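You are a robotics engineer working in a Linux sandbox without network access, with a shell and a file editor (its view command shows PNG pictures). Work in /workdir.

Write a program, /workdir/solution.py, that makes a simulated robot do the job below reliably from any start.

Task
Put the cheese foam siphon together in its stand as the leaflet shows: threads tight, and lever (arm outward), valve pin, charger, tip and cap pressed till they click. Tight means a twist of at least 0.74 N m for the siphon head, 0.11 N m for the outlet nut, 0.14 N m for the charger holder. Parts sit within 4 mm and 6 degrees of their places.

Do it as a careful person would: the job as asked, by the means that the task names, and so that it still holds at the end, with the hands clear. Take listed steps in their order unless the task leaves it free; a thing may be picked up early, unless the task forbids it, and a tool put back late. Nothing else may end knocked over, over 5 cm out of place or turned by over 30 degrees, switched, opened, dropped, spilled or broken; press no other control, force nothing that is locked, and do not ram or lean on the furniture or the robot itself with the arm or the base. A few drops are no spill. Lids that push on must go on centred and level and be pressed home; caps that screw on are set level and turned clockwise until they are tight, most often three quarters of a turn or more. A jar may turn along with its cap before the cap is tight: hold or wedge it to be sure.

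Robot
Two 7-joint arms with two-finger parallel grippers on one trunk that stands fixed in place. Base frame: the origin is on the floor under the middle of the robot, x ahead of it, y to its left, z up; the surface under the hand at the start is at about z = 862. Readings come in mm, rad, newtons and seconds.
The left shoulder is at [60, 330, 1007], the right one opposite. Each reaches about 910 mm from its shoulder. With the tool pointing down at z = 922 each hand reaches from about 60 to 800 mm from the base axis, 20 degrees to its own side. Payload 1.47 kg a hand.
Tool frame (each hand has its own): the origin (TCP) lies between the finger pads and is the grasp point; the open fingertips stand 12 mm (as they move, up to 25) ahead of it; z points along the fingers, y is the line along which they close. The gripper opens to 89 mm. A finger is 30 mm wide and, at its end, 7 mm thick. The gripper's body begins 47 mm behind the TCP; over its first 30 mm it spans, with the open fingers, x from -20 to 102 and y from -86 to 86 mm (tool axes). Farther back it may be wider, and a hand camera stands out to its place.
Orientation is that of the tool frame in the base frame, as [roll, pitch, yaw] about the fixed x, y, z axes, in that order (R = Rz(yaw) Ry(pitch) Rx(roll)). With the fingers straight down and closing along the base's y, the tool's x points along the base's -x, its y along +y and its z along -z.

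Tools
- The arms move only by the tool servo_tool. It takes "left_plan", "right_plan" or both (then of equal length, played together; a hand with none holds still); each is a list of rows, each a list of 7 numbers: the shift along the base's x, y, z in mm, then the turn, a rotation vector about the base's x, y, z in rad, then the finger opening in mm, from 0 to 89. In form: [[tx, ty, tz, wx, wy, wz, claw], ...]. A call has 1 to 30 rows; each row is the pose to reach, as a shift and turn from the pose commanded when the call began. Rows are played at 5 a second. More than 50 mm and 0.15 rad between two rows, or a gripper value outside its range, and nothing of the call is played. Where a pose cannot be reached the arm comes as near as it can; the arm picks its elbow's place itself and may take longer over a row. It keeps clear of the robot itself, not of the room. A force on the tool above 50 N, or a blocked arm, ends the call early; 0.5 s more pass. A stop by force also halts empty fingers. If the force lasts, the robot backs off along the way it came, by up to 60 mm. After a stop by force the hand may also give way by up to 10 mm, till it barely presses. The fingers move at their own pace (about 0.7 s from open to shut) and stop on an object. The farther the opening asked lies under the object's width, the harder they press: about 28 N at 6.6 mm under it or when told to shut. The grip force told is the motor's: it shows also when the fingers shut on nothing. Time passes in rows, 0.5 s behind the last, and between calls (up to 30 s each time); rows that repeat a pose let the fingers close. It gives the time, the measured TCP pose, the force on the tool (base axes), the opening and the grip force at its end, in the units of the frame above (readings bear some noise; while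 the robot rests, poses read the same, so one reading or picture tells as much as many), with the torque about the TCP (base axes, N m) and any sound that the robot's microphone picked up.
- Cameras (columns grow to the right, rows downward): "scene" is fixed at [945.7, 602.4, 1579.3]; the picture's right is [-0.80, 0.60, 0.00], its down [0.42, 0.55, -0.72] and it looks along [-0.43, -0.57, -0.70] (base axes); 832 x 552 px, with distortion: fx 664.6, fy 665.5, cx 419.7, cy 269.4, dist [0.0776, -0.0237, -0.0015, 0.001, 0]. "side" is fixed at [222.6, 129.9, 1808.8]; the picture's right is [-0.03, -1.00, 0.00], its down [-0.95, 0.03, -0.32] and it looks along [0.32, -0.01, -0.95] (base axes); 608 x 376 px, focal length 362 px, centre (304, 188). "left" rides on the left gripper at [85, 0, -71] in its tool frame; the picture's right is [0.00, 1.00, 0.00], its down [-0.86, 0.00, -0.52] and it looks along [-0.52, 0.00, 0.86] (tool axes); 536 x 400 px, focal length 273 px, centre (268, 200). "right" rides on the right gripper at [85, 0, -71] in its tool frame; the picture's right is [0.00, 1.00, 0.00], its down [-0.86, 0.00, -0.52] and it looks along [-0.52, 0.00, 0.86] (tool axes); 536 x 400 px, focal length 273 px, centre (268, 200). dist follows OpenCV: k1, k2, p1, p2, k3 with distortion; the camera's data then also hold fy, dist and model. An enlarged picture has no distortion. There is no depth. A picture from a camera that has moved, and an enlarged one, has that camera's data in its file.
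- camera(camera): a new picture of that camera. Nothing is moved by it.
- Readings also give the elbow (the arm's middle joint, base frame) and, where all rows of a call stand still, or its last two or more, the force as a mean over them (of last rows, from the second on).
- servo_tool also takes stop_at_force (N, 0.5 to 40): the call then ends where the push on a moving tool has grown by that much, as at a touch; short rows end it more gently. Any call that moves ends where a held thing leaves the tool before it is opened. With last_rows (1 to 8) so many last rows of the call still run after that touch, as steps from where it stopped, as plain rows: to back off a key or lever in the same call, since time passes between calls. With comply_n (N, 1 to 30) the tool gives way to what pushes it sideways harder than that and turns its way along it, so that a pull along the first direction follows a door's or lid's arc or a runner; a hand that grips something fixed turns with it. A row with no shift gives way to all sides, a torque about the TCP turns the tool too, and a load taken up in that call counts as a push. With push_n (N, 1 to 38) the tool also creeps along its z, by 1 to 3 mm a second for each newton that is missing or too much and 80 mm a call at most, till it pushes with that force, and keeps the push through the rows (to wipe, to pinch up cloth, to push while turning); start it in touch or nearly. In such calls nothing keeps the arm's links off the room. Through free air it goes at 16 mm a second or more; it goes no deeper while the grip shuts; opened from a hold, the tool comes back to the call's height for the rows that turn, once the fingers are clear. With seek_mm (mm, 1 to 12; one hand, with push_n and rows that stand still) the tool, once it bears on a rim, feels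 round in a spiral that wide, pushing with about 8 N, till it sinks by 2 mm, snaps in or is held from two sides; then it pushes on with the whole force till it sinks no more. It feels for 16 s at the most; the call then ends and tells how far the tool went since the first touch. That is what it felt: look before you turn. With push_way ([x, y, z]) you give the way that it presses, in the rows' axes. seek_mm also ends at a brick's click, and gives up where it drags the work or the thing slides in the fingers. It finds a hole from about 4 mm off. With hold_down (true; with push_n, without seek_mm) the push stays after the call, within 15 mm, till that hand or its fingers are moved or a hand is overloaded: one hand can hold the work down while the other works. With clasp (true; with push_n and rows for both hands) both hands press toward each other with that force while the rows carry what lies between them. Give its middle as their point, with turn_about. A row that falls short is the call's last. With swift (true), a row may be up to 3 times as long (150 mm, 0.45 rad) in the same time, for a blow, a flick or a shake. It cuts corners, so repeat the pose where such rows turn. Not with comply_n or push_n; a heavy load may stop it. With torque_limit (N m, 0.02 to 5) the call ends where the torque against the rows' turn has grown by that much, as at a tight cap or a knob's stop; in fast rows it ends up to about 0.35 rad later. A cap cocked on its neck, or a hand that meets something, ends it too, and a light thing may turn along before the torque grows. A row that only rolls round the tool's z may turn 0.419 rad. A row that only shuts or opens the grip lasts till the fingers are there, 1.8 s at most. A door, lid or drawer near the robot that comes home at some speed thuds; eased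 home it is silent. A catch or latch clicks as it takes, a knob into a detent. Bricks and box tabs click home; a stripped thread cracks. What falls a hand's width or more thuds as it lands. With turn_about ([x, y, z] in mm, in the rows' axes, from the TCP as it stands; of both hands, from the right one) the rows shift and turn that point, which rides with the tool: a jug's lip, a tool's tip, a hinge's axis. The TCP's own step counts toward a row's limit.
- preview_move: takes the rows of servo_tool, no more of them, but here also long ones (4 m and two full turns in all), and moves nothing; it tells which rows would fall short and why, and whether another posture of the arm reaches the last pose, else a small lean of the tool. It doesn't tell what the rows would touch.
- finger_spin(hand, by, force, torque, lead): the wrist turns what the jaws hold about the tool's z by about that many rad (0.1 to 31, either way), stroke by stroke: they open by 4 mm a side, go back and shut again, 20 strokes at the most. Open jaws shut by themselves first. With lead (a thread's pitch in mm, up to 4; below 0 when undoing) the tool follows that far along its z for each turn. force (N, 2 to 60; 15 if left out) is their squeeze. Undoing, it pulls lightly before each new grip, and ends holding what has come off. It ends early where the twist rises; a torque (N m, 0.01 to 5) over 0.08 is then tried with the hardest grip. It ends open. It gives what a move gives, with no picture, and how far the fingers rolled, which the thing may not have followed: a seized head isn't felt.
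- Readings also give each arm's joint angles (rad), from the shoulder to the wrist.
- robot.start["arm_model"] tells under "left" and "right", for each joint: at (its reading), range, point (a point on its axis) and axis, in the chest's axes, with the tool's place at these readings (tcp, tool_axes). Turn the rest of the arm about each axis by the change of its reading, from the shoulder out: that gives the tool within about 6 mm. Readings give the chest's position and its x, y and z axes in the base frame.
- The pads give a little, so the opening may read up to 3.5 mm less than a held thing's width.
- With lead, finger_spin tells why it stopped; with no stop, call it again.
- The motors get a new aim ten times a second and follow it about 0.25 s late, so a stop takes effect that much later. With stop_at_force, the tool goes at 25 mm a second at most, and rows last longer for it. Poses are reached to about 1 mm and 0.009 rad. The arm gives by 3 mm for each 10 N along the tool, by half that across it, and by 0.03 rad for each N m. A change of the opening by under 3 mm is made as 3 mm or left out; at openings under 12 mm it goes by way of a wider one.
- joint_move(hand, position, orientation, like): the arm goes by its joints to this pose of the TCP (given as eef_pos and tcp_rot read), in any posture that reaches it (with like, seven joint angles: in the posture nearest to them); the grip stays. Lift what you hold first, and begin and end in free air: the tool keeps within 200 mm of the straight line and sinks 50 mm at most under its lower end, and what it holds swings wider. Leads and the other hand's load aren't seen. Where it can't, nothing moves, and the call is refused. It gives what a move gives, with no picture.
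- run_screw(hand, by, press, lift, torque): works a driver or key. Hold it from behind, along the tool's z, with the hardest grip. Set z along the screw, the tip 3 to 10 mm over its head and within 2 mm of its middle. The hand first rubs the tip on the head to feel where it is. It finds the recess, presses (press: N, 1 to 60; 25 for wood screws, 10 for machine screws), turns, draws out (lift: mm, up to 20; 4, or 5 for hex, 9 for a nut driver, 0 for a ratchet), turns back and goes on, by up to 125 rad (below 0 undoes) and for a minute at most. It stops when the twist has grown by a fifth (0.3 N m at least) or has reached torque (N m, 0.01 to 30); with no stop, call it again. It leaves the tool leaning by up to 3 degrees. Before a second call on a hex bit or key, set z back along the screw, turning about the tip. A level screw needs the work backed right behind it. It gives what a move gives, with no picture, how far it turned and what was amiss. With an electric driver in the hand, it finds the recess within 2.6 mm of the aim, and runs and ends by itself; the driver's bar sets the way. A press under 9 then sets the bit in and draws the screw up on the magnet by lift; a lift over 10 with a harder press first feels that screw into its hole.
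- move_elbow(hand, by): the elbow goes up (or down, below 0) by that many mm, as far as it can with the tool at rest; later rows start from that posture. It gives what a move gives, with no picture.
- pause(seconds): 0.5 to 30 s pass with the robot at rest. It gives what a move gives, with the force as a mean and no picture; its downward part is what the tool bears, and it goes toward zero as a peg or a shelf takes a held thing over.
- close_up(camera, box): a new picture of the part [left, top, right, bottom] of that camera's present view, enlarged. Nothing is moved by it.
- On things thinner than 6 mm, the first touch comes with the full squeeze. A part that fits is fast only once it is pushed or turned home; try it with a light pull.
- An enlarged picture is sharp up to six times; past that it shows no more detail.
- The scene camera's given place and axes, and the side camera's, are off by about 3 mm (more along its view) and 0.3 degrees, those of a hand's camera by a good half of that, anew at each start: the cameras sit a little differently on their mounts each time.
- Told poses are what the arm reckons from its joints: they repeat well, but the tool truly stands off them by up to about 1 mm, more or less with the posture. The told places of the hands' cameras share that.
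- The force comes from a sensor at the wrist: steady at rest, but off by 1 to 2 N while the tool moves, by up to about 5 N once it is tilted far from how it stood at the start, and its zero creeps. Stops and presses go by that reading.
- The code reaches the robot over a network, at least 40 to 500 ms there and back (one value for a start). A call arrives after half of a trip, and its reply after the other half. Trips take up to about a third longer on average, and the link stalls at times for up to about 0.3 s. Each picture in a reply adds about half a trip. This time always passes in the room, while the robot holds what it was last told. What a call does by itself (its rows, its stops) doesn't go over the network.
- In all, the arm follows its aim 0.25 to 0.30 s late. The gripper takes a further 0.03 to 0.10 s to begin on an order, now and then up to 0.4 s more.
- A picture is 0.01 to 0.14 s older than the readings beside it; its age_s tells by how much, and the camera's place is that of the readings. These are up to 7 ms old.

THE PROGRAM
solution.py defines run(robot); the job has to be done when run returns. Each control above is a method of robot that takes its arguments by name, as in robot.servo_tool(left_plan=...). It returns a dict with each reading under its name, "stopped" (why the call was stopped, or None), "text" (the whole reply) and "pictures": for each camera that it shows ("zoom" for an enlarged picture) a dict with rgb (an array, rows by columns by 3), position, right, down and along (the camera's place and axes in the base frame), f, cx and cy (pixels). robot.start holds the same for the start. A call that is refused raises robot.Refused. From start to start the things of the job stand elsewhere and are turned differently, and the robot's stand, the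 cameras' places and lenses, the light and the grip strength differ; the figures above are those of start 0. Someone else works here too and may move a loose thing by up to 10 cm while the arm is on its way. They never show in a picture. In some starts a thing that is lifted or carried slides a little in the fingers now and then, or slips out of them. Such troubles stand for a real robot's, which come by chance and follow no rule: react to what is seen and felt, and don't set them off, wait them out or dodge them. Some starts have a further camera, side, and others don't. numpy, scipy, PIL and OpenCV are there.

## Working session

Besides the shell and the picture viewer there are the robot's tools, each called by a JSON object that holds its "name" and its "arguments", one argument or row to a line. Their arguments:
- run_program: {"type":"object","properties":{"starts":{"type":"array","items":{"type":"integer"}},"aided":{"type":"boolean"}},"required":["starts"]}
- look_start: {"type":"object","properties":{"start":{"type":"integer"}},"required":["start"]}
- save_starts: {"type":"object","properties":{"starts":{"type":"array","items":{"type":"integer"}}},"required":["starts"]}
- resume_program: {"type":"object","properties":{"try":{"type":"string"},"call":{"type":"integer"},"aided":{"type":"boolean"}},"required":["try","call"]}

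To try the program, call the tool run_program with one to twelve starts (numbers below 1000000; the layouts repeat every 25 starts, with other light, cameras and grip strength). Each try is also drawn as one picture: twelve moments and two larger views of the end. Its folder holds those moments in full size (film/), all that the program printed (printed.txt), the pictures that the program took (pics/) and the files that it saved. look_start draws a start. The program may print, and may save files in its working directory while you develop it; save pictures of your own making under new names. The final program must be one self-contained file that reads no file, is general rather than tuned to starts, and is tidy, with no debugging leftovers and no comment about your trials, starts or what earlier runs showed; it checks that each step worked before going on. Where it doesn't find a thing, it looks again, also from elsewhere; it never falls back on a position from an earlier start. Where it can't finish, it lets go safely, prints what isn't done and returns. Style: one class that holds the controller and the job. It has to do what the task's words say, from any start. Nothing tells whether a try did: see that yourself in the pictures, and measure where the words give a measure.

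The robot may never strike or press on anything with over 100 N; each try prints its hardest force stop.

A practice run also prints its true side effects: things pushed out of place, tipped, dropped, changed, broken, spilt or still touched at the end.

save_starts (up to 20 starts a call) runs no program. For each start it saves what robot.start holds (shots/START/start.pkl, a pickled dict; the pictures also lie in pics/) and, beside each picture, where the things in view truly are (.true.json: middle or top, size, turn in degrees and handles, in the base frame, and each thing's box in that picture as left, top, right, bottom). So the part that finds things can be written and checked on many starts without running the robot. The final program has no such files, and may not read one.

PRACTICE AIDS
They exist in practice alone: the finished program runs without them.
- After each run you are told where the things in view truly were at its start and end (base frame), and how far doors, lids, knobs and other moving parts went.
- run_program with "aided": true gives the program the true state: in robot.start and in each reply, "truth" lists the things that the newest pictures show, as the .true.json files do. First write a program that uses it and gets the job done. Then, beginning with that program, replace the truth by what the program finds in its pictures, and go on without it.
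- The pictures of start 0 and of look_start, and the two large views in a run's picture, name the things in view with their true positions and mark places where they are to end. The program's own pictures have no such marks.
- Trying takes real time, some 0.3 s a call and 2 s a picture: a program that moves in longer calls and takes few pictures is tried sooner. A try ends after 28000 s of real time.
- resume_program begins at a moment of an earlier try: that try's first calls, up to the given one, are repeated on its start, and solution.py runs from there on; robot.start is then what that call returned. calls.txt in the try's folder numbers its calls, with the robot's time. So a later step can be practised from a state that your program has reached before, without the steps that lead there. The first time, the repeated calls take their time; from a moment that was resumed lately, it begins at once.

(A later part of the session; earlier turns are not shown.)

```bash
cd /workdir; cat src/8_fasten.py src/9_run.py; cat dev/hook.py dev/e7.py
```

```text
    # ------------------------------------------------------------------ screwing and pressing

    def holds_on_bottle(self, name):
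        """Routes to hold the bottle from the side, and the options to rate them with."""
        height, lean, depth, spin = grid((58, 70, 82, 94), (1.25, 1.42, 1.57), (7, 12), circle(36))
        grips = (shift(place(self.poses["bottle"])) @ shift(0, 0, height) @ turn(Z, spin) @ turn(Y, -lean)
                 @ turn(X, np.pi) @ shift(0, 0, depth - tip_ahead(WIDTHS["bottle"])))
        camera = carry(grips, box_corners(hand_boxes(0)[8:9])) - place(self.crowns(name)[0])
        swept = np.stack([0 * camera[..., 0], size(camera[..., :2]), -camera[..., 2]], -1).reshape(-1, 3)
        gaps = box_distance(swept, hand_boxes(WIDTHS[name] + 10)).reshape(len(grips), -1).min(1)
        return grips[:, None] @ shift(0, 0, (-70, -35, 0)), {
            "costs": np.clip(6 - gaps, 0, 15) / 3 + 2 / depth, "opening": 89, "room": 4, "ignore": self.built[1:]}

    def steady(self, hand, name):
        """Hold the bottle while a part is screwed on; tells whether the hand has it."""
        routes, options = self.holds_on_bottle(name)
        self.nudge(hand, claw=89)
        index = self.reach(hand, routes, **options)
        if index is None:
            return False
        self.slide(hand, routes[index, -1], pace=5, stop_at_force=6)
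        self.nudge(hand, claw=0)
        return abs(self.opening(hand) - WIDTHS["bottle"]) < 4

    def crowns(self, name):
        """Tool poses to turn a built part from above."""
        level = CROWN[name] + tip_ahead(WIDTHS[name])
        return shift(place(self.poses[name]) + level * Z) @ turn(Z, circle(24)) @ turn(X, np.pi)

    def crown(self, hand, name, stroke):
        """Put the open fingers round a built part from above; returns how much of the stroke there is room for."""
        self.nudge(hand, claw=WIDTHS[name] + 10)
        for angle in (stroke, stroke / 2, stroke / 4):
            steps = np.r_[shift(0, 0, [-45]), turn(Z, np.linspace(0, -1.05 * angle, 9))]
            index = self.reach(hand, self.crowns(name)[:, None] @ steps, ignore=(name, *PARTS[1:5]), room=-4)
            if index is not None:
                goal = self.crowns(name)[index]
                self.slide(hand, goal @ shift(0, 0, -30))
                self.centre(hand, name)
                goal[:2, 3] = self.poses[name][:2, 3]
                return 0 if self.slide(hand, goal, pace=5, stop_at_force=6)["stopped"] else angle
        return 0

    def centre(self, hand, name):
        """See from this hand just where a built part stands; tells whether it is seen."""
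        group = {other: self.poses[other] for other in (name, *self.built[3:])}
        view = self.close_look(hand, name, group[name])
        sighting = self.sight(view, group, np.diag([2, 2, 0.1, 0.002, 0.002, 0.06]))
        if sighting["score"] > 0.3:
            self.move_built(name, sighting["pose"])
        return sighting["score"] > 0.3

    def torque(self, hand):
        return self.state[hand + "_ft_torque"][2]

    def roll(self, hand, angle, **options):
        """Roll the downward tool round its own z; the angle counts as seen from above."""
        return self.nudge(hand, rotation=angle * Z, **{"swing": 0.4, **options})

    def wind(self, hand, name, stroke):
        """Turn the part between the fingers clockwise, stroke by stroke, till it is tight; tells whether it is."""
        start, gap = self.joints(hand)[6], self.opening(hand)
        for count in range(1, int(36 / -stroke)):
            idle = self.torque(hand)
            self.nudge(hand, claw=0)
            reply = self.roll(hand, stroke, by=0.35 * stroke * Z, swing=0.4 if count * stroke > -12 else 0.2,
                              torque_limit=max(0.3 * TIGHT[name], 0.1))
            twists = [self.torque(hand)]
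            if reply["stopped"] or twists[0] - idle > 0.08:
                while len(twists) < 16 and twists[-1] - idle < 1.2 * TIGHT[name] + 0.05:
                    self.roll(hand, -0.03)
                    twists.append(self.torque(hand))
            self.nudge(hand, claw=gap)
            reached = max(twists) - (idle + self.torque(hand)) / 2
            if reached > 1.05 * TIGHT[name] + 0.03:
                print(f"The {name} is tight at {reached:.2f} N m.")
                return True
            self.roll(hand, (self.joints(hand)[6] - start) * JOINT_SIGNS[hand][6])
        return False

    def screw(self, name):
        """Screw a part tight with one hand while the other holds the bottle; tells whether it is tight."""
        routes, options = self.holds_on_bottle(name)
        hand = min(HANDS, key=lambda hand: self.effort(OTHER[hand], routes, **options)
                   + self.effort(hand, shift(45 * Z) @ self.crowns(name), ignore=self.built))
        self.park(hand)
        stroke = self.steady(OTHER[hand], name) and self.crown(hand, name, STROKE)
        tight = stroke and self.wind(hand, name, stroke)
        self.nudge(hand, 45 * Z, pace=15)
        self.let_go(OTHER[hand], 70)
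        return tight and (name != "head" or self.read_turn(hand))

    def read_turn(self, hand):
        """See from this hand how the head's bosses stand; tells whether they are seen."""
        pose = self.poses.pop("head")
        view = self.close_look(hand, "head", pose)
        spread = np.diag([1.5, 1.5, 0.5, 0.002, 0.002, 0.1])
        best = max((self.sight(view, {"bosses": pose @ spin}, spread) for spin in turn(Z, circle(24))),
                   key=lambda sighting: sighting["score"])
        self.poses["head"] = pose @ turn(twist(pose, best["pose"]) * Z)
        return best["score"] > 0.3

    def turn_siphon(self, hand, angle):
        """Turn head and bottle in the stand with this hand; tells whether they stand as wanted."""
        room = self.crown(hand, "head", angle / np.ceil(abs(angle) / 2))
        if not room:
            return False
        count = round(angle / room)
        gap = self.opening(hand)
        for stroke in range(count):
            if stroke:
                self.nudge(hand, rotation=-angle / count * Z)
            self.nudge(hand, claw=0)
            self.nudge(hand, rotation=angle / count * Z)
            self.nudge(hand, claw=gap)
        self.poses["head"] = self.poses["head"] @ turn(Z, angle)
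        self.nudge(hand, 55 * Z)
        return self.read_turn(hand)

    def face(self, hand, within):
        """Turn the siphon so that this hand can set the lever on, and the outlet is easy to get at."""
        routes, options = self.ways_in("lever", within)
        head = self.poses["head"]
        outlet_away = np.cos(bearing(-axis(head, 0)) + circle(24) - bearing(place(head)))
        index = self.foresee(hand, routes, costs=0.5 * outlet_away + 0.4 * (circle(24) > 0), **options)[0][1]
        if index:
            nearer = min(HANDS, key=lambda hand: size(self.shoulder[hand] - place(head)))
            self.park(OTHER[nearer])
            self.turn_siphon(nearer, wrap(circle(24)[index]))

    def lever_swings(self, beyond):
        """Routes that take the loose lever from above and swing its arm outward, and by this angle beyond."""
        grips = shift(28.5, 0, tip_ahead(8) - 5) @ turn(Z, circle(2)) @ turn(X, np.pi)
        start, goal = self.poses["lever"] @ grips, self.seat("lever") @ turn(Z, beyond) @ grips
        return np.stack([shift(45 * Z) @ start, start, goal], 1)

    def point_lever(self):
        """See whether the loose lever's arm points outward, and swing it there if not; tells whether it does."""
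        beyond, swung = 0.0, False
        for allowed in (0.04, 0.04, 0.05, 0.06, 0.07):
            if self.sits("lever") is None:
                break
            short = self.offset("lever", self.poses["lever"])[1][2]
            if abs(short) < allowed:
                return True
            beyond = np.clip(beyond + 0.7 * short * swung, -0.15, 0.15)
            hand, index = self.bring(self.lever_swings(beyond), 26, ignore=("lever",), room=0)
            if index is None:
                break
            self.centre(hand, "head")
            _, start, goal = self.lever_swings(beyond)[index]
            swung = not self.slide(hand, start, pace=5, stop_at_force=5)["stopped"]
            if swung:
                self.nudge(hand, claw=0)
                self.slide(hand, goal, pace=2, swing=0.07, torque_limit=0.5)
            self.let_go(hand)
        return False

    def press(self, name):
        """Press a part home from above with shut fingers; tells whether it bears a hard push down on its seat."""
        top = place(self.seat(name)) + (PROFILES[name][-1][1] + tip_ahead(0)) * Z
        spin, aside = grid(circle(24), (0, -8, 8))
        tools = shift(top) @ turn(Z, spin) @ turn(X, np.pi) @ shift(aside, 0, 0)
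        routes = shift(0, 0, (45, 0)) @ tools[:, None]
        hand, index = self.bring(routes, 0, costs=abs(aside) / 30, ignore=(name,), room=1)
        if index is None:
            return False
        before = place(self.seat(name))
        self.centre(hand, "head")
        goal = shift(place(self.seat(name)) - before) @ tools[index]
        self.slide(hand, shift((SEATS[name][3] + 2) * Z) @ goal, pace=5, stop_at_force=5)
        self.slide(hand, shift(-2 * Z) @ goal, pace=1.5, stop_at_force=4)
        for push in (14, 26, 38):
            self.nudge(hand, rest=5, push_n=push)
        home = self.force(hand)[2] > 33 and self.tool(hand)[2, 3] < goal[2, 3] + (4 if self.clicks else 1.5)
        if home:
            print(f"The {name} is pressed home, {'with' if self.clicks else 'without'} a click.")
        self.nudge(hand, (SEATS[name][3] + 35 + 0.7 * self.force(hand)[2]) * Z, pace=15)
        return home

    # ------------------------------------------------------------------ the job

    def choose_site(self):
        """Choose the stand's place: where it is, unless a hand can't work on the siphon from above there."""
        here = place(self.poses["stand"])
        spots = np.r_[[here], self.mat_spots(10, -50)]
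        lanes = np.linspace(here, spots, 7)[1:]
        near, far = self.spans(spots)
        costs = (np.maximum(near - EASY_REACH, 0) / 8 + np.maximum(370 - near, 0) / 30 + np.maximum(far - 600, 0) / 50
                 + size(spots - here) / 250 + np.maximum(130 - self.mat_margin(spots), 0) / 40)
        for name, pose in self.poses.items():
            gaps = np.array([self.gaps(points, name, pose)[0].min(1) - STAND_RADIUS for points in lanes])
            if name != "stand":
                costs += np.clip(1 - gaps[-1] / 50, 0, 1) + (gaps.min(0) < 8) * (0.5 if name in PARTS else 99)
        best = 0 if near[0] < EASY_REACH + 25 and far[0] < 720 else np.argmin(costs)
        self.site, self.lane = (spots[best], lanes[:, best]) if size(spots[best] - here) > 15 else (here, [])

    def in_the_way(self, name, margin):
        """Whether a part lies this near to the stand's lane, or would be hard to take from beside the siphon."""
        if len(self.lane) and self.gaps(self.lane, name, self.poses[name])[0].min() < STAND_RADIUS + margin:
            return True
        if name == "bottle":
            return False
        self.poses["siphon"] = shift(self.site)
        cost = self.plan_pick(name, self.ways_down)[0]
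        del self.poses["siphon"]
        return cost > EASY_PICK and cost > self.plan_pick(name, self.ways_down)[0] + 2

    def move_stand(self):
        """Carry the heavy stand along its lane, just clear of the mat; tells whether there was room to try."""
        tools, _, costs, _ = self.grips("stand", self.poses["stand"])
        way = self.site - place(self.poses["stand"])
        routes = shift(np.outer((0, 0, 0.33, 0.67, 1, 1), way)) @ tools[:, None] @ shift(0, 0, (-55, 0, 0, 0, 0, -45))
        plans = [(*plan, hand) for hand in HANDS
                 for plan in self.foresee(hand, routes, ("stand",), costs=costs, opening=89, room=3)[:1]]
        if not plans:
            return False
        _, index, _, hand = min(plans)
        if self.pick("stand", hand, index, 16):
            self.nudge(hand, (self.site - place(self.scene()["stand"])) * (X + Y), pace=5, stop_at_force=10)
            self.nudge(hand, -20 * Z, pace=1.5, stop_at_force=12)
            self.let_go(hand)
            if not self.examine("stand", shift(*place(self.poses["stand"])[:2], MAT_Z)):
                del self.poses["stand"]
        return True

    def prepare(self):
        """Find everything, and give the stand a clear place within reach; tells whether the work can begin."""
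        if not self.find_mat([self.develop(camera, self.lenses[camera]) for camera in ("scene", *HANDS)]):
            return False
        self.find_leaflet()
        self.hunt(SEARCH_ORDER)
        for hand in HANDS:
            if self.locate("stand"):
                self.park(OTHER[hand])
                self.calibrate(hand)
        margin = 8
        for attempt in range(8):
            if not self.locate("stand"):
                return False
            self.choose_site()
            for name in PARTS[1:]:
                if ((len(self.lane) or not attempt) and name in self.poses and self.locate(name)
                        and self.in_the_way(name, margin)):
                    self.relay(name)
            if not len(self.lane):
                break
            margin += 0 if self.move_stand() else 20
        self.built, self.done, self.lane = ["stand"], ["stand"], []
        return self.locate("stand")

    def fasten(self, name):
        """Make a part fast in the way that it needs; tells whether it is."""
        if name in TIGHT:
            return self.screw(name)
        return name not in CLICKING or (name != "lever" or self.point_lever()) and self.press(name)

    def install(self, name):
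        """Fetch a part, set it in, make it fast and check it; tells whether all that worked."""
        for _ in range(6):
            if name not in self.built:
                hand = self.fetch(name)
                if hand is None and (name in self.scene() or not self.fell_in(name)):
                    return False
                if hand and not self.set_in(hand):
                    continue
            fast = self.fasten(name)
            if name in self.built and self.sits(name) and fast:
                return True
        return False

    def withdraw(self):
        """Lay down or let go of what the hands still hold, and take them clear."""
        for hand in HANDS:
            if self.holds(hand):
                self.put_down(hand)
            elif self.opening(hand) > 3 and self.state[hand + "_grasp_force"] > 5:
                self.let_go(hand)
        for hand in HANDS:
            self.park(hand)

    def work(self):
        if self.prepare():
            self.done.extend(itertools.takewhile(self.install, PARTS[1:]))

    def run(self):
        for step in (self.work, self.withdraw):
            try:
                step()
            except (self.robot.Refused, LookupError, ValueError) as trouble:
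                print("Broken off:", repr(trouble))
        missing = [name for name in PARTS[1:] if name not in self.done]
        print("Not fitted: " + ", ".join(missing) if missing else "The siphon is put together.")


def run(robot):
    SiphonAssembler(robot).run()

import time, pickle, traceback, sys
np.set_printoptions(precision=2,suppress=True,linewidth=170)
def truth_pose(n,t):
    c=np.array(t['centre'],float); a=np.radians(t['yaw']); H=t['size'][2]
    if n=='leaflet': return shift(c[0],c[1],850)@turn(Z,a+np.pi/2)@shift(-95.5,0,0)@turn(Y,LEAFLET_LEAN)
    if t['tilt']<30 and n!='lever': return shift(c-H/2*Z)@turn(Z,a)
    if n=='lever': return shift(c)@turn(Z,a-np.radians(22.5)+np.pi)@turn(X,-np.pi/2)@shift(-12.7,0,5)
    a+={'nut':-np.pi/2,'pin':-np.pi/2,'charger':np.pi}.get(n,0)
    return shift(c)@turn(Z,a)@turn(Y,np.pi/2)@shift(0,0,-H/2)
class Dev(SiphonAssembler):
    verbose=False
    def __init__(s,robot):
        s.truth={}; s.snaps={}; s.n=0; s.calls=0; s.tag=''; s.t0=time.time(); s.tcall=0
        super().__init__(robot); s.jot(robot.start)
    def jot(s,r):
        for t in r.get('truth') or []:
            n=t['name'].split()[-1]; o=s.truth.get(n); s.truth[n]=t
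            if o and n in getattr(s,'poses',{}) and size(np.subtract(o['centre'],t['centre']))>6 and size(s.middle(n)-t['centre'])>7: print('   MOVED',n,o['centre'],t['centre'],'tilt',t['tilt'],'call',s.calls)
    def tr(s,*names):
        for n in names:
            t=s.truth.get(n)
            if t: print('      truth',n,t['centre'],'yaw',t['yaw'],'tilt',t['tilt'],t['foot_top_z'])
    def snap(s):
        d={k:v for k,v in s.__dict__.items() if k not in('robot','state','cache','lenses','snaps')}
        d['lenses']={c:dict(p,rgb=p['rgb'].shape) for c,p in s.lenses.items()}
        d['state']={k:v for k,v in s.state.items() if k.startswith(HANDS)}
        s.snaps[s.calls]=pickle.dumps(d)
    @classmethod
    def resumed(c,robot):
        import base64,zlib
        s=c.__new__(c); s.__dict__.update(pickle.loads(zlib.decompress(base64.b64decode(SNAP))))
        for p in s.lenses.values(): p['rgb']=np.zeros(p['rgb'],np.uint8)
        s.robot=robot; s.state=dict(robot.start); s.cache={}; s.snaps={}; s.t0=time.time(); s.tcall=0; s.jot(robot.start)
        return s
    def peek(s,*names):
        s.command('camera',camera='scene'); s.tr(*names)
    def measure(s,name,pose,spread,views):
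        p=SEATS[name][0]; b=s.poses[p]; s.sc=[]; q,score=super().measure(name,pose,spread,views); sc=np.reshape(s.sc,(-1,2))[-len(views):]
        print('   measure',name,[v['id'] for v in views],'score %.2f'%np.sort(sc,0)[-2:].mean(0).min(),'part moved',s.middle(name,q)-s.middle(name,pose),twist(pose,q),'siphon moved',place(s.poses[p]-b),twist(b,s.poses[p])[2:],'offset',*s.offset(name,q),s.err(name,q),s.err(p,s.poses[p]),*sc.T)
        return q,score
    sc=[]
    def sight(s,*a):
        g=super().sight(*a); s.sc=s.sc[-20:]+[g['score']]; return g
    def gather(s,hand,name,*a):
        s.tag='set'+name; return super().gather(hand,name,*a)
    def command(s,control,**k):
        s.snap(); t=time.time(); s.calls+=1
        try: r=super().command(control,**k)
        except s.robot.Refused as e:
            print('#%d REFUSED'%s.calls,control,k.get('hand'),np.array(k.get('position',0)),e); s.calls-=1; raise
        s.jot(r); s.tcall+=time.time()-t
        if control in('camera','close_up'):
            if 'heard' in r['text']: print('#%d'%s.calls,control,re.findall('heard.*',r['text']))
            return r
        h=k.get('hand') or ('left' if 'left_plan' in k else 'right')
        extra=[l[:230] for l in r['text'].split('\n') if not l.startswith(('clock','chest','left_','right_','left joints allow','right joints allow'))]
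        f=sys._getframe(1); who=[]
        while f and len(who)<3:
            if f.f_code.co_name not in('nudge','slide','swing','<genexpr>','reach','command','wrapper'): who.append(f.f_code.co_name)
            f=f.f_back
        o={a:(round(b,2) if isinstance(b,float) else b) for a,b in k.items() if not a.endswith('plan') and a not in('like','position','orientation','hand','push_way','turn_about')}
        if control=='joint_move':
            d=abs(s.joints(h)-k['like']).max()
            print('#%d t%.0f %s %s jm'%(s.calls,r['clock'],'<'.join(who[:2]),h[0]),np.array(k['position']).round(),'q',s.joints(h).round(1),'DEV %.2f'%d if d>0.25 else '',*extra)
        else:
            F=lambda v,d=1:','.join('%g'%(round(float(x),d)+0) for x in v)
            row=k[h+'_plan'][-1] if control=='servo_tool' else None
            print('#%d t%.0f %s %s'%(s.calls,r['clock'],'<'.join(who[:2]),h[0]),'%s r%.2f c%.0f'%(F(row[:3]),size(np.array(row[3:6])),row[6]) if row else control,*['%s=%s'%(a[:4],b) for a,b in o.items()],'->',F(r[h+'_eef_pos']),'F',F(r[h+'_contact_force']),'M',F(r[h+'_ft_torque'],2),'w%g g%.0f'%(r[h+'_gripper_width'],r[h+'_grasp_force']),'(%.0fs)'%(time.time()-t),*[e.replace('the force on the tool changed by as much as was asked','touch').replace("; the commanded pose now lies on the row's line, as far along as the tool got",'') for e in extra])
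        return r
    def develop(s,camera,picture):
        v=super().develop(camera,picture); s.n+=1; v['id']=s.n
        d=dict(v,truth=dict(s.truth),poses=dict(s.poses),held=dict(s.held),mat=s.mat,built=list(s.built),mount_error=dict(s.mount_error),mat_colour=dict(s.mat_colour))
        d['rgb']=cv2.imencode('.png',v['rgb'])[1]
        pickle.dump(d,open('v%03d_%s_%s.pkl'%(s.n,camera,s.tag),'wb'))
        return v
    def err(s,n,pose):
        t=s.truth.get(n)
        if not t: return ''
        c=carry(pose,np.array([12.3,0,-5.3]) if n=='lever' else np.array([0,0,162.]) if n=='leaflet' else t['size'][2]/2*Z)
        return 'err %s tilt %.0f/%d'%((c-t['centre']).round(1),np.degrees(np.arccos(np.clip(pose[2,2],-1,1))),t['tilt'])
    def note(s,g,n):
        ok=super().note(g,n)
        if 'pose' not in g: print('   NOT seen',g); return ok
        print('   seen' if ok else '   NOT seen',g['name'],'v%s'%g.get('view',{}).get('id'),'worth %.2f score %.2f shown %.2f'%(g['worth'],g['score'],g['shown']),s.middle(g['name'],g['pose']).round(1),s.err(g['name'],g['pose']))
        return ok
    def close_look(s,c,n,p):
        s.tag=n; return super().close_look(c,n,p)
    def scan(s,c):
        s.tag='scan'; return super().scan(c)
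for _m in 'work move_stand point_lever install relay put_down fetch pick line_up lower set_in screw press sits hunt calibrate turn_siphon examine plan_pick steady crown'.split():
    def wrapper(s,*a,_m=_m):
        if _m in('install','relay'): print('=====' if _m=='install' else '~~~~~',a[0],'call',s.calls,'real %.0f'%(time.time()-s.t0))
        n=a[0] if a and isinstance(a[0],str) else ''
        if n in HANDS and s.held[n]: n=s.held[n][0]
        try: r=getattr(SiphonAssembler,_m)(s,*a)
        except Exception:
            if _m=='work': traceback.print_exc(file=sys.stdout)
            raise
        if _m=='work': return
        if _m!='plan_pick' or sys._getframe(1).f_code.co_name!='put_down': print('  >',_m,n,bool(r) if isinstance(r,dict) else r,'FAILED' if not r else '',s.mount_error[n] if _m=='calibrate' else '')
        if _m in('lower','sits','press','put_down'): s.peek(n)
        return r
    setattr(Dev,_m,wrapper)
def finish(s):
    s.snap(); pickle.dump(s.snaps,open('snaps.pkl','wb'))
    import resource; print('real %.0f s, in calls %.0f s, cpu %.0f s, pictures %d, %d MB'%(time.time()-s.t0,s.tcall,time.process_time(),s.n,resource.getrusage(0).ru_maxrss/1000)); print(' '*2400)
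def run(robot):
    s=Dev.resumed(robot) if 'SNAP' in globals() else Dev(robot)
    try:
        if s.done:
            s.done+=itertools.takewhile(s.install,PARTS[len(s.done):]); s.withdraw(); print(s.done)
        else: s.run()
        s.peek(*PARTS)
    except Exception: traceback.print_exc(file=sys.stdout)
    finish(s)
```

```bash
cd /workdir; dev/mk e7; ls runs | tail -12; ls runs/029_start202 | head; head -5 runs/029_start202/calls.txt; cat dev/seq.py; cat dev/span
```

```text
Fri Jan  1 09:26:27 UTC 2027
027_start67
027_start69
027_start74
028_start24
029_start200
029_start201
029_start202
029_start203
029_start204
029_start205
029_start206
029_start207
calls.txt
film
film.png
pics
printed.txt
solution.py
1 6.2 s joint_move
2 8.2 s joint_move
3 10.3 s joint_move
4 10.5 s close_up
5 10.8 s close_up
import glob,json,numpy as np,os,sys
r,a,b=sys.argv[1],int(sys.argv[2]),int(sys.argv[3])
fs=iter(sorted(glob.glob('/workdir/runs/%s/pics/*_zoom.json'%r),key=lambda f:int(os.path.basename(f).split('_')[0]))); out=[]; last=None
for l in open('/workdir/runs/%s/calls.txt'%r):
    c=l.split(); n=int(c[0]); f=next(fs,None) if c[3]=='close_up' else None
    if not a<=n<=b: continue
    if f:
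        j=json.load(open(f)); p=np.array(j['position'])
        d=np.array(j['along'])+np.array(j['right'])*(268-j['cx'])/j['f']+np.array(j['down'])*(200-j['cy'])/j['f']; q=p+d*(870-p[2])/d[2]
        if last is None or abs(p-last).max()>1: out.append('\n#%d %ds cam(%d,%d,%d)'%(n,float(c[1]),*p))
        last=p; out.append('.' if j['f']<560 else ' p%s>(%d,%d) '%(os.path.basename(f).split('_')[0],*q[:2]))
    else: out.append({'servo_tool':'S','joint_move':'J'}.get(c[3],c[3])+('!' if len(c)>4 else ''))
print(''.join(out))
#!/usr/bin/env python3
# span RUN a b [width]: log lines between call numbers
import sys,re
r,a,b=sys.argv[1],int(sys.argv[2]),int(sys.argv[3]); W=int(sys.argv[4]) if len(sys.argv)>4 else 150
n=0; out=0
for l in open('/workdir/runs/%s/printed.txt'%r):
    m=re.match(r'#(\d+) ',l)
    if m: n=int(m[1])
    if a<=n<=b and re.match(r'#|=====|~~~| +(>|seen|NOT|measure|truth)',l) and not re.search(r'(observe|park)<\w+ \w (jm|0,0,0)',l):
        l=re.sub(' +',' ',l.rstrip()); l=re.sub(r'np\.\w+\(([\d.]{1,4}|inf)\d*\)',r'\1',l); l=re.sub(r'stopped in row \d+ \(\w+ hand\): ','',l); l=re.sub(r' t\d+','',l,count=1)
        l=re.sub(r' M \S+| q \[.*?\]|\{.*','',l)
        print(l[:W+120*('measure' in l)]); out+=1
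        if out>70: print('...'); break
```

{"name": "run_program", "arguments": {
  "starts": [202,200],
  "aided": true
}}

```text
start 202: the program ran to its end; ended at 1136 s after 652 calls; force stops 0; side effects: none; picture: runs/030_start202/film.png
truly, at the start (base frame, mm): siphon stand middle [563.0, -36.0, 881.0], turned -139.0 degrees; siphon bottle middle [813.0, 0.0, 934.0], turned 5.0 degrees; neck sieve middle [658.0, 164.0, 871.0], turned 106.0 degrees; head gasket middle [474.0, 44.0, 867.0], turned -44.0 degrees; siphon head middle [691.0, 42.0, 884.0], turned -104.0 degrees; siphon lever middle [405.0, -116.0, 868.0], turned 109.0 degrees; brass valve pin middle [531.0, 73.0, 866.0], turned 1.0 degrees; outlet nut middle [737.0, -51.0, 873.0], turned 78.0 degrees; gas charger middle [546.0, -257.0, 871.0], turned -74.0 degrees; charger holder middle [676.0, -107.0, 875.0], turned -160.0 degrees; foam tip middle [438.0, -4.0, 871.0], turned 102.0 degrees; tip cap middle [355.0, -43.0, 871.0], turned -77.0 degrees; small drying block middle [489.0, -241.0, 878.0], turned -129.0 degrees
truly, at the end (base frame, mm): siphon stand middle [514.0, -79.0, 881.0], turned -142.0 degrees; siphon bottle middle [514.0, -80.0, 942.0], turned 53.0 degrees; neck sieve middle [515.0, -80.0, 1010.0], turned 77.0 degrees; head gasket middle [516.0, -80.0, 1018.0], turned -59.0 degrees; siphon head middle [514.0, -80.0, 1025.0], turned 59.0 degrees; siphon lever middle [541.0, -100.0, 1031.0], turned 58.0 degrees; brass valve pin middle [506.0, -94.0, 1050.0], turned -125.0 degrees; outlet nut middle [506.0, -94.0, 1057.0], turned 83.0 degrees; gas charger middle [522.0, -67.0, 1067.0], turned -95.0 degrees; charger holder middle [522.0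, -67.0, 1074.0], turned -116.0 degrees; foam tip middle [506.0, -94.0, 1088.0], turned -123.0 degrees; tip cap middle [506.0, -94.0, 1104.0], turned -67.0 degrees; small drying block middle [489.0, -241.0, 878.0], turned -129.0 degrees
0] yaw -67.0 tilt 0 [1095.0, 1113.0]
real 1814 s, in calls 1696 s, cpu 118 s, pictures 118, 358 MB

start 200: the program ran to its end; ended at 1024 s after 587 calls; force stops 0; side effects: none; picture: runs/030_start200/film.png
truly, at the start (base frame, mm): siphon stand middle [494.0, 105.0, 881.0], turned 10.0 degrees; siphon bottle middle [791.0, 278.0, 934.0], turned -74.0 degrees; neck sieve middle [822.0, 172.0, 871.0], turned -28.0 degrees; head gasket middle [695.0, 217.0, 867.0], turned 59.0 degrees; siphon head middle [656.0, 135.0, 884.0], turned 135.0 degrees; siphon lever middle [633.0, -83.0, 868.0], turned 147.0 degrees; brass valve pin middle [491.0, -64.0, 866.0], turned 75.0 degrees; outlet nut middle [614.0, -33.0, 873.0], turned 93.0 degrees; gas charger middle [306.0, -104.0, 871.0], turned 146.0 degrees; charger holder middle [338.0, -17.0, 875.0], turned 37.0 degrees; foam tip middle [406.0, -157.0, 871.0], turned 119.0 degrees; tip cap middle [388.0, -70.0, 871.0], turned 2.0 degrees; small drying block middle [511.0, -158.0, 878.0], turned -135.0 degrees
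truly, at the end (base frame, mm): siphon stand middle [499.0, 53.0, 881.0], turned 10.0 degrees; siphon bottle middle [499.0, 53.0, 942.0], turned -132.0 degrees; neck sieve middle [499.0, 53.0, 1010.0], turned -59.0 degrees; head gasket middle [500.0, 54.0, 1018.0], turned 44.0 degrees; siphon head middle [499.0, 53.0, 1025.0], turned -67.0 degrees; siphon lever middle [468.0, 42.0, 1031.0], turned -65.0 degrees; brass valve pin middle [493.0, 68.0, 1050.0], turned 51.0 degrees; outlet nut middle [493.0, 68.0, 1057.0], turned -139.0 degrees; gas charger middle [505.0, 39.0, 1067.0], turned -71.0 degrees; charger holder middle [505.0, 39.0, 1074.0], turned -61.0 degrees; foam tip middle [406.0, -157.0, 871.0], turned 119.0 degrees; tip cap middle [388.0, -70.0, 871.0], turned 2.0 degrees
871.0] yaw 2.0 tilt 0 [862.0, 880.0]
real 1702 s, in calls 1542 s, cpu 150 s, pictures 121, 371 MB
```

```bash
cd /workdir; grep -n -E "tip|leaflet" runs/030_start200/printed.txt | cut -c1-200 | head -30; grep -n "=====" runs/030_start202/printed.txt
```

```text
1:#1 t6 park<find_leaflet r jm [ 367. -498. 1157.] q [-0.5 -0.4 -0.   1.9 -0.   1.7  0. ] 
2:#2 t8 find_leaflet<prepare l jm [ 361.  -17. 1166.] q [ 0.3 -0.5  0.2  2.2  0.9  1.1 -2.2] 
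3:#3 t11 find_leaflet<prepare l jm [ 569.   56. 1130.] q [-0.6 -0.4  0.9  2.3  2.1  0.7 -2. ] 
4:   seen leaflet v5 worth 1.41 score 0.77 shown 1.00 [ 814.9 -181.7  976.3] err [-8.   6.7  7.1] tilt 30/0
18:   NOT seen tip v20 worth 0.63 score 0.49 shown 1.00 [ 408.8 -153.6  871. ] err [ 2.8  3.4 -0. ] tilt 90/90
22:   seen tip v39 worth 0.68 score 0.49 shown 0.67 [910.4   8.3 859.7] err [504.4 165.3 -11.3] tilt 96/90
23:  > examine tip True  
64:  > plan_pick tip (inf, None, None, None)  
65:  > plan_pick tip (inf, None, None, None)  
639:===== tip call 576 real 1694
640:  > plan_pick tip (inf, None, None, None)  
641:~~~~~ tip call 576 real 1694
642:  > plan_pick tip (inf, None, None, None)  
643:  > relay tip False FAILED 
644:  > plan_pick tip (inf, None, None, None)  
645:~~~~~ tip call 576 real 1695
646:  > plan_pick tip (inf, None, None, None)  
647:  > relay tip False FAILED 
648:  > plan_pick tip (inf, None, None, None)  
649:~~~~~ tip call 576 real 1695
650:  > plan_pick tip (inf, None, None, None)  
651:  > relay tip False FAILED 
652:  > plan_pick tip (inf, None, None, None)  
653:~~~~~ tip call 576 real 1696
654:  > plan_pick tip (inf, None, None, None)  
655:  > relay tip False FAILED 
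656:  > plan_pick tip (inf, None, None, None)  
657:  > fetch tip None FAILED 
658:  > install tip False FAILED 
660:Not fitted: tip, cap
69:===== bottle call 68 real 169
105:===== sieve call 98 real 247
141:===== gasket call 128 real 304
181:===== head call 162 real 371
272:===== lever call 245 real 636
347:===== pin call 311 real 759
399:===== nut call 356 real 875
487:===== charger call 435 real 1154
545:===== holder call 484 real 1289
630:===== tip call 559 real 1571
682:===== cap call 604 real 1699
```

```bash
cd /workdir; python3 dev/seq.py 029_start202 225 330
```

```text
#225 418s cam(598,-63,1149) p261>(412,-105) JJSJ
#230 427s cam(576,25,1152) p267>(438,-211) J
#232 430s cam(421,-1,1151) p269>(629,-178) JSJ
#236 441s cam(306,-163,1012) p273>(403,-119) SSSSSJJS
#245 464s cam(513,-195,947) p283>(500,-271) J
#247 469s cam(409,-93,1176) p285>(703,-95) J
#249 472s cam(436,-16,1176) p288>(665,-207) SSSSSSSSSSSSSSSSSSSSS
#271 503s cam(513,-200,948) p311>(503,-278) J
#273 505s cam(405,-96,1177) p313>(700,-95) J
#275 508s cam(432,-18,1176) p315>(660,-210) SSSSSSSSSSSSSSSSSSSSS
#297 539s cam(512,-201,948) p338>(501,-278) J
#299 541s cam(403,-100,1177) p340>(703,-99) J
#301 544s cam(432,-21,1177) p342>(660,-214) SSSSSSSJJ
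#311 561s cam(514,12,1158) p353>(562,-259) J
#313 563s cam(413,-106,1157) p355>(693,-106) J
#315 568s cam(691,80,1242)....SJ
#321 572s cam(468,-160,1241)....
#325 577s cam(691,80,1242) p367>(508,78)  p368>(454,95) 
#327 578s cam(468,-161,1242) p369>(473,-364) 
#328 579s cam(691,80,1242) p370>(685,314)  p371>(418,63)  p372>(492,77) 
```

```bash
cd /workdir; dev/span 030_start202 245 311 170; sed -n 4,30p runs/030_start200/printed.txt | cut -c1-170
```

```text
#247 crown<turn_siphon r 0,0,0 r0.00 c68 -> 367.1,-497.1,1156.8 F -0.3,0.3,-0.4 w67.9 g0 (0s)
#248 crown<turn_siphon r jm [ 496. -329. 1201.]
#249 crown<turn_siphon r jm [ 515. -80. 1083.]
#250 crown<turn_siphon r -0.6,1.5,-15 r0.00 c68 -> 515.1,-78.4,1067.5 F -0.4,0.3,-0.1 w67.9 g0 (1s)
#252 crown<turn_siphon r 0.2,-1.8,-29.5 r0.01 c68 stop=6 -> 515.1,-80,1038.6 F -0.4,0.2,-0.2 w67.9 g0 (1s)
 > crown right 0.2617993877991496
#253 turn_siphon<face r 0,0,0 r0.00 c0 -> 514.9,-80.1,1038.7 F -1.8,0.7,0.2 w57.4 g28 (2s)
#254 turn_siphon<face r 0,0,0 r0.26 c0 -> 515.2,-80.9,1038.8 F -1.1,-1.1,-0.2 w57.4 g28 (2s)
#255 turn_siphon<face r 0,0,0 r0.00 c68 -> 515.1,-79.8,1039.3 F -0.3,0.1,-0.5 w68.5 g0 (1s)
#256 turn_siphon<face r 0,0,55 r0.00 c68 -> 514.8,-80.3,1092.7 F -0.2,0.1,-0.3 w68.5 g0 (1s)
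 > turn_siphon right True
#258 pick<fetch r 0,0,0 r0.00 c24 -> 514.8,-80.4,1093 F -0.1,0.3,-0.4 w24.5 g0 (2s)
#259 pick<fetch r jm [ 386. -136. 943.]
 seen lever v66 worth 0.68 score 0.60 shown 0.75 [ 405.9 -117.4 868.4] err [-0.3 -1.7 0.4] tilt 93/93
#261 pick<fetch r 0.7,1.1,-29.8 r0.00 c24 stop=6 -> 386.7,-134.8,912.4 F -0.4,0.1,-0.3 w24.5 g0 (3s)
#262 pick<fetch r 0.2,0.3,-21.9 r0.00 c24 stop=6 -> 386.8,-134.7,890.9 F -0.3,0.3,-0.2 w24.5 g0 (1s)
#263 pick<fetch r 0.1,0.2,-3.4 r0.00 c24 stop=6 -> 387.1,-134.4,887.9 F -0.3,0.4,0 w24.5 g0 (1s)
#264 pick<fetch r 0,0,0 r0.00 c0 -> 386.9,-134.5,887.8 F -0.2,0.1,0 w8.4 g28 (1s)
#265 pick<fetch r 0,0,60 r0.00 c0 -> 387.2,-133.8,947.9 F -0.3,0.1,-0.4 w8.4 g27 (2s)
 > pick lever True
 > fetch lever right
#266 REFUSED joint_move right [ 544.36 -125.26 1127.92] it found no way there; nothing moved
#266 line_up<set_in r jm [ 315. -67. 1096.]
#267 line_up<set_in r jm [ 544. -125. 1128.]
#268 line_up<set_in r jm [ 544. -125. 1058.]
#269 steer<line_up r 0.3,-0.4,-27.5 r0.00 c0 stop=5 -> 544.8,-126,1030.6 F -0.6,0,-0.1 w8.4 g28 (2s)
 measure lever [67, 68, 69] score 0.60 part moved [-0.07 -1.79 0.3 ] [ 0.02 0.02 -0.03] siphon moved [ 0.06 -0.96 0.35] [-0.01] offset [ -0.57 1.38 -19.93] [-0.02 -0.02 0.02] err [-0.3 -1.1 -1.5] tilt 1/1 err [ 0.3 -1. 0.1] tilt 0/0 [0.39 0.65 0.57] [0.56 0.61 0.6 ]
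#275 steer<line_up r 0.3,1.1,-9 r0.03 c0 stop=5 -> 544.7,-124.7,1022.1 F -0.6,0.2,-0.2 w8.4 g28 (3s)
 > line_up lever True
#276 steer<lower r 0.4,-0.2,0 r0.01 c0 stop=5 -> 545.9,-125.3,1021.8 F -0.6,0,-0.3 w8.4 g28 (1s)
#277 lower<set_in r 0,0,-10 r0.00 c0 stop=4 -> 545.7,-124.4,1016.5 F -1.1,0.1,0 w8.4 g28 (3s) touch
#278 lower<set_in r 0,0,4 r0.00 c0 -> 545.5,-124.8,1020.9 F -0.5,0.2,-0.4 w8.4 g28 (1s)
#279 steer<lower r 0.9,-0.1,-0.1 r0.00 c0 stop=5 -> 546.7,-124.5,1020.8 F -0.7,0,-0.2 w8.4 g28 (1s)
#280 lower<set_in r 0,0,-9.1 r0.00 c0 stop=4 -> 546.6,-124.6,1017.6 F -0.8,0.1,0.4 w8.4 g28 (2s) touch
#281 lower<set_in r 0,0,4 r0.00 c0 -> 546.7,-124.7,1021.8 F -0.7,0.2,0.1 w8.4 g28 (1s)
#282 steer<lower r -2.6,0.5,0 r0.01 c0 stop=5 -> 543.8,-124.1,1021.5 F -0.6,0.2,0 w8.4 g28 (1s)
#283 lower<set_in r 0,0,-10 r0.00 c0 stop=4 -> 544,-124.3,1011.9 F 0.7,0,1.9 w8.4 g28 (4s)
 > lower lever True
 truth lever [542.0, -99.0, 1032.0] yaw 60.0 tilt 1 [1016.0, 1048.0]
#285 let_go<set_in r 0,0,0 r0.00 c14 -> 543.6,-124.3,1011.6 F -0.4,-0.4,-0.4 w13.9 g0 (2s)
#286 let_go<set_in r 4.5,-2.7,-15.1 r0.00 c14 stop=4 -> 548.1,-127.4,996.1 F -0.8,0,0 w14.3 g0 (2s)
#287 let_go<set_in r 0,0,0 r0.00 c19 -> 548.2,-127.4,996.2 F -0.7,0.1,0.2 w19.2 g0 (1s)
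#288 let_go<set_in r -26.7,-36.2,-1.9 r0.00 c19 -> 521.4,-163.2,994.1 F -0.6,0.3,0 w19.2 g0 (1s)
 > set_in lever True
 measure lever [70, 71] score 0.61 part moved [-0.54 0.2 0.74] [ 0.05 0.09 -0.01] siphon moved [ 0.3 -0.15 0.19] [0.] offset [ 0.38 -0.19 -1.7 ] [-0.05 -0.09 0.01] err [-0.3 -1.4 -0.4] tilt 6/6 err [ 0.6 -1.2 0.3] tilt 0/0 [0.56 0.66] [0.6 0.63]
 > sits lever False FAILED
 truth lever [542.0, -99.0, 1031.0] yaw 59.0 tilt 6 [1014.0, 1049.0]
 > point_lever True
#296 bring<press r 0,0,0 r0.00 c0 -> 367.3,-498,1157.4 F -0.5,0.1,-0.2 w0 g21 (1s)
#297 bring<press r jm [ 532. -95. 1115.]
#299 press<fasten r 0.1,0.7,-36.2 r0.01 c0 stop=5 -> 531.8,-93.8,1078.6 F -0.3,0,0.1 w0 g21 (2s)
#300 press<fasten r 0.1,-0.4,-10.9 r0.01 c0 stop=4 -> 532.1,-93.6,1070.9 F -0.6,0,0.6 w0 g22 (3s) touch
#301 press<fasten r 0,0,0 r0.00 c0 push=14 -> 532.9,-93.9,1069.4 F -2.5,-0.4,13.3 w0 g22 (3s) heard: snap
#302 press<fasten r 0,0,0 r0.00 c0 push=26 -> 533.6,-94,1069 F -2.6,-1.6,26.7 w0 g22 (4s)
#303 press<fasten r 0,0,0 r0.00 c0 push=38 -> 534.8,-94,1069.1 F -4.9,-3.2,37.9 w0 g22 (3s)
#304 press<fasten r 0,0,68.5 r0.00 c0 -> 532.1,-93.8,1107.7 F -0.3,0.3,-0.3 w0 g21 (2s)
 > press lever True
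 truth lever [542.0, -99.0, 1031.0] yaw 59.0 tilt 0 [1016.0, 1046.0]
 measure lever [73, 74] score 0.64 part moved [-0.45 0.18 -0.1 ] [-0. 0. -0.01] siphon moved [-0.36 0.35 -0.01] [-0.] offset [0.01 0.05 0.09] [ 0. -0. 0.01] err [ 0. -1.4 -1. ] tilt 0/0 err [ 0.1 -1.6 0.3] tilt 0/0 [0.67 0.6 ] [0.65 0.72]
 > sits lever True
 truth lever [542.0, -99.0, 1031.0] yaw 59.0 tilt 0 [1016.0, 1046.0]
 > install lever True
===== pin call 311 real 759
 > plan_pick pin (1.56, 'right', 2034, 16)
   seen leaflet v5 worth 1.41 score 0.77 shown 1.00 [ 814.9 -181.7  976.3] err [-8.   6.7  7.1] tilt 30/0
#9 t16 overlook<survey l jm [ 678.  192. 1139.] q [ 0.1  0.3  0.   1.3  0.4  1.2 -1. ] 
#14 t19 overlook<survey r jm [ 436.  -95. 1141.] q [ 0.6 -0.5  0.   2.2 -0.   1.   0. ] 
   seen stand v8 worth 1.24 score 0.68 shown 1.00 [498.2 107.8 880.9] err [ 4.2  2.8 -0.1] tilt 0/0
   seen block v9 worth 0.85 score 0.47 shown 1.00 [ 515.1 -155.2  877.5] err [ 4.1  2.8 -0.7] tilt 0/0
   seen bottle v11 worth 0.83 score 0.46 shown 0.82 [790.8 275.  935.3] err [-0.2 -3.   1.2] tilt 0/0
   seen head v12 worth 1.31 score 0.72 shown 1.00 [657.8 133.8 882.3] err [ 1.8 -1.2 -1.6] tilt 0/0
   seen sieve v13 worth 1.09 score 0.78 shown 1.00 [823.2 171.  869.2] err [ 1.2 -1.  -1.8] tilt 0/0
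   seen gasket v14 worth 1.17 score 0.84 shown 1.00 [696.9 215.8 865.8] err [ 1.9 -1.2 -1.2] tilt 0/0
   seen holder v15 worth 1.16 score 0.64 shown 1.00 [341.5 -14.2 876.1] err [3.5 2.8 1.1] tilt 89/90
   seen charger v16 worth 1.08 score 0.77 shown 1.00 [ 308.7 -100.2  870.8] err [ 3.5  3.2 -0.2] tilt 91/90
   seen cap v17 worth 1.11 score 0.80 shown 1.00 [390.4 -66.4 866.3] err [ 2.4  3.6 -4.7] tilt 0/0
   seen pin v18 worth 1.11 score 0.61 shown 1.00 [495.4 -62.3 868.9] err [4.4 1.7 2.9] tilt 88/90
   seen nut v19 worth 1.16 score 0.64 shown 1.00 [616.7 -30.5 875.5] err [2.7 2.5 2.5] tilt 90/90
   NOT seen tip v20 worth 0.63 score 0.49 shown 1.00 [ 408.8 -153.6  871. ] err [ 2.8  3.4 -0. ] tilt 90/90
   seen lever v26 worth 0.99 score 0.72 shown 1.00 [633.7 -84.5 865.1] err [-0.1 -2.5 -2.9] tilt 92/93
#50 t56 park<examine r jm [ 367. -498. 1157.] q [-0.5 -0.8  0.   2.3  0.   1.1  0. ] 
#51 t58 overlook<examine l jm [852.  42. 972.] q [ 0.3  1.   0.   0.8  0.2  0.6 -0.3] 
   seen tip v39 worth 0.68 score 0.49 shown 0.67 [910.4   8.3 859.7] err [504.4 165.3 -11.3] tilt 96/90
  > examine tip True  
  > hunt  True  
#53 t62 calibrate<prepare l jm [545. 108. 997.] q [ 0.3  0.5  0.   1.2  0.1  1.7 -0.6] 
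   seen stand v40 worth 1.06 score 0.59 shown 1.00 [494.9 104.2 879.9] err [ 0.9 -0.8 -1.1] tilt 0/0
#55 t67 calibrate<prepare l jm [519. 144. 997.] q [ 0.3  0.2 -0.1  1.8  0.4  1.4  2.2] 
   seen stand v41 worth 1.10 score 0.60 shown 1.00 [496.6 103.8 878.7] err [ 2.6 -1.2 -2.3] tilt 0/0
#57 t70 calibrate<prepare l jm [417. 105. 978.] q [ 0.7 -0.5 -0.   2.6 -1.   0.6  2. ] 
   seen stand v42 worth 1.31 score 0.72 shown 1.00 [497.4 104.2 879.5] err [ 3.4 -0.8 -1.5] tilt 0/0
```

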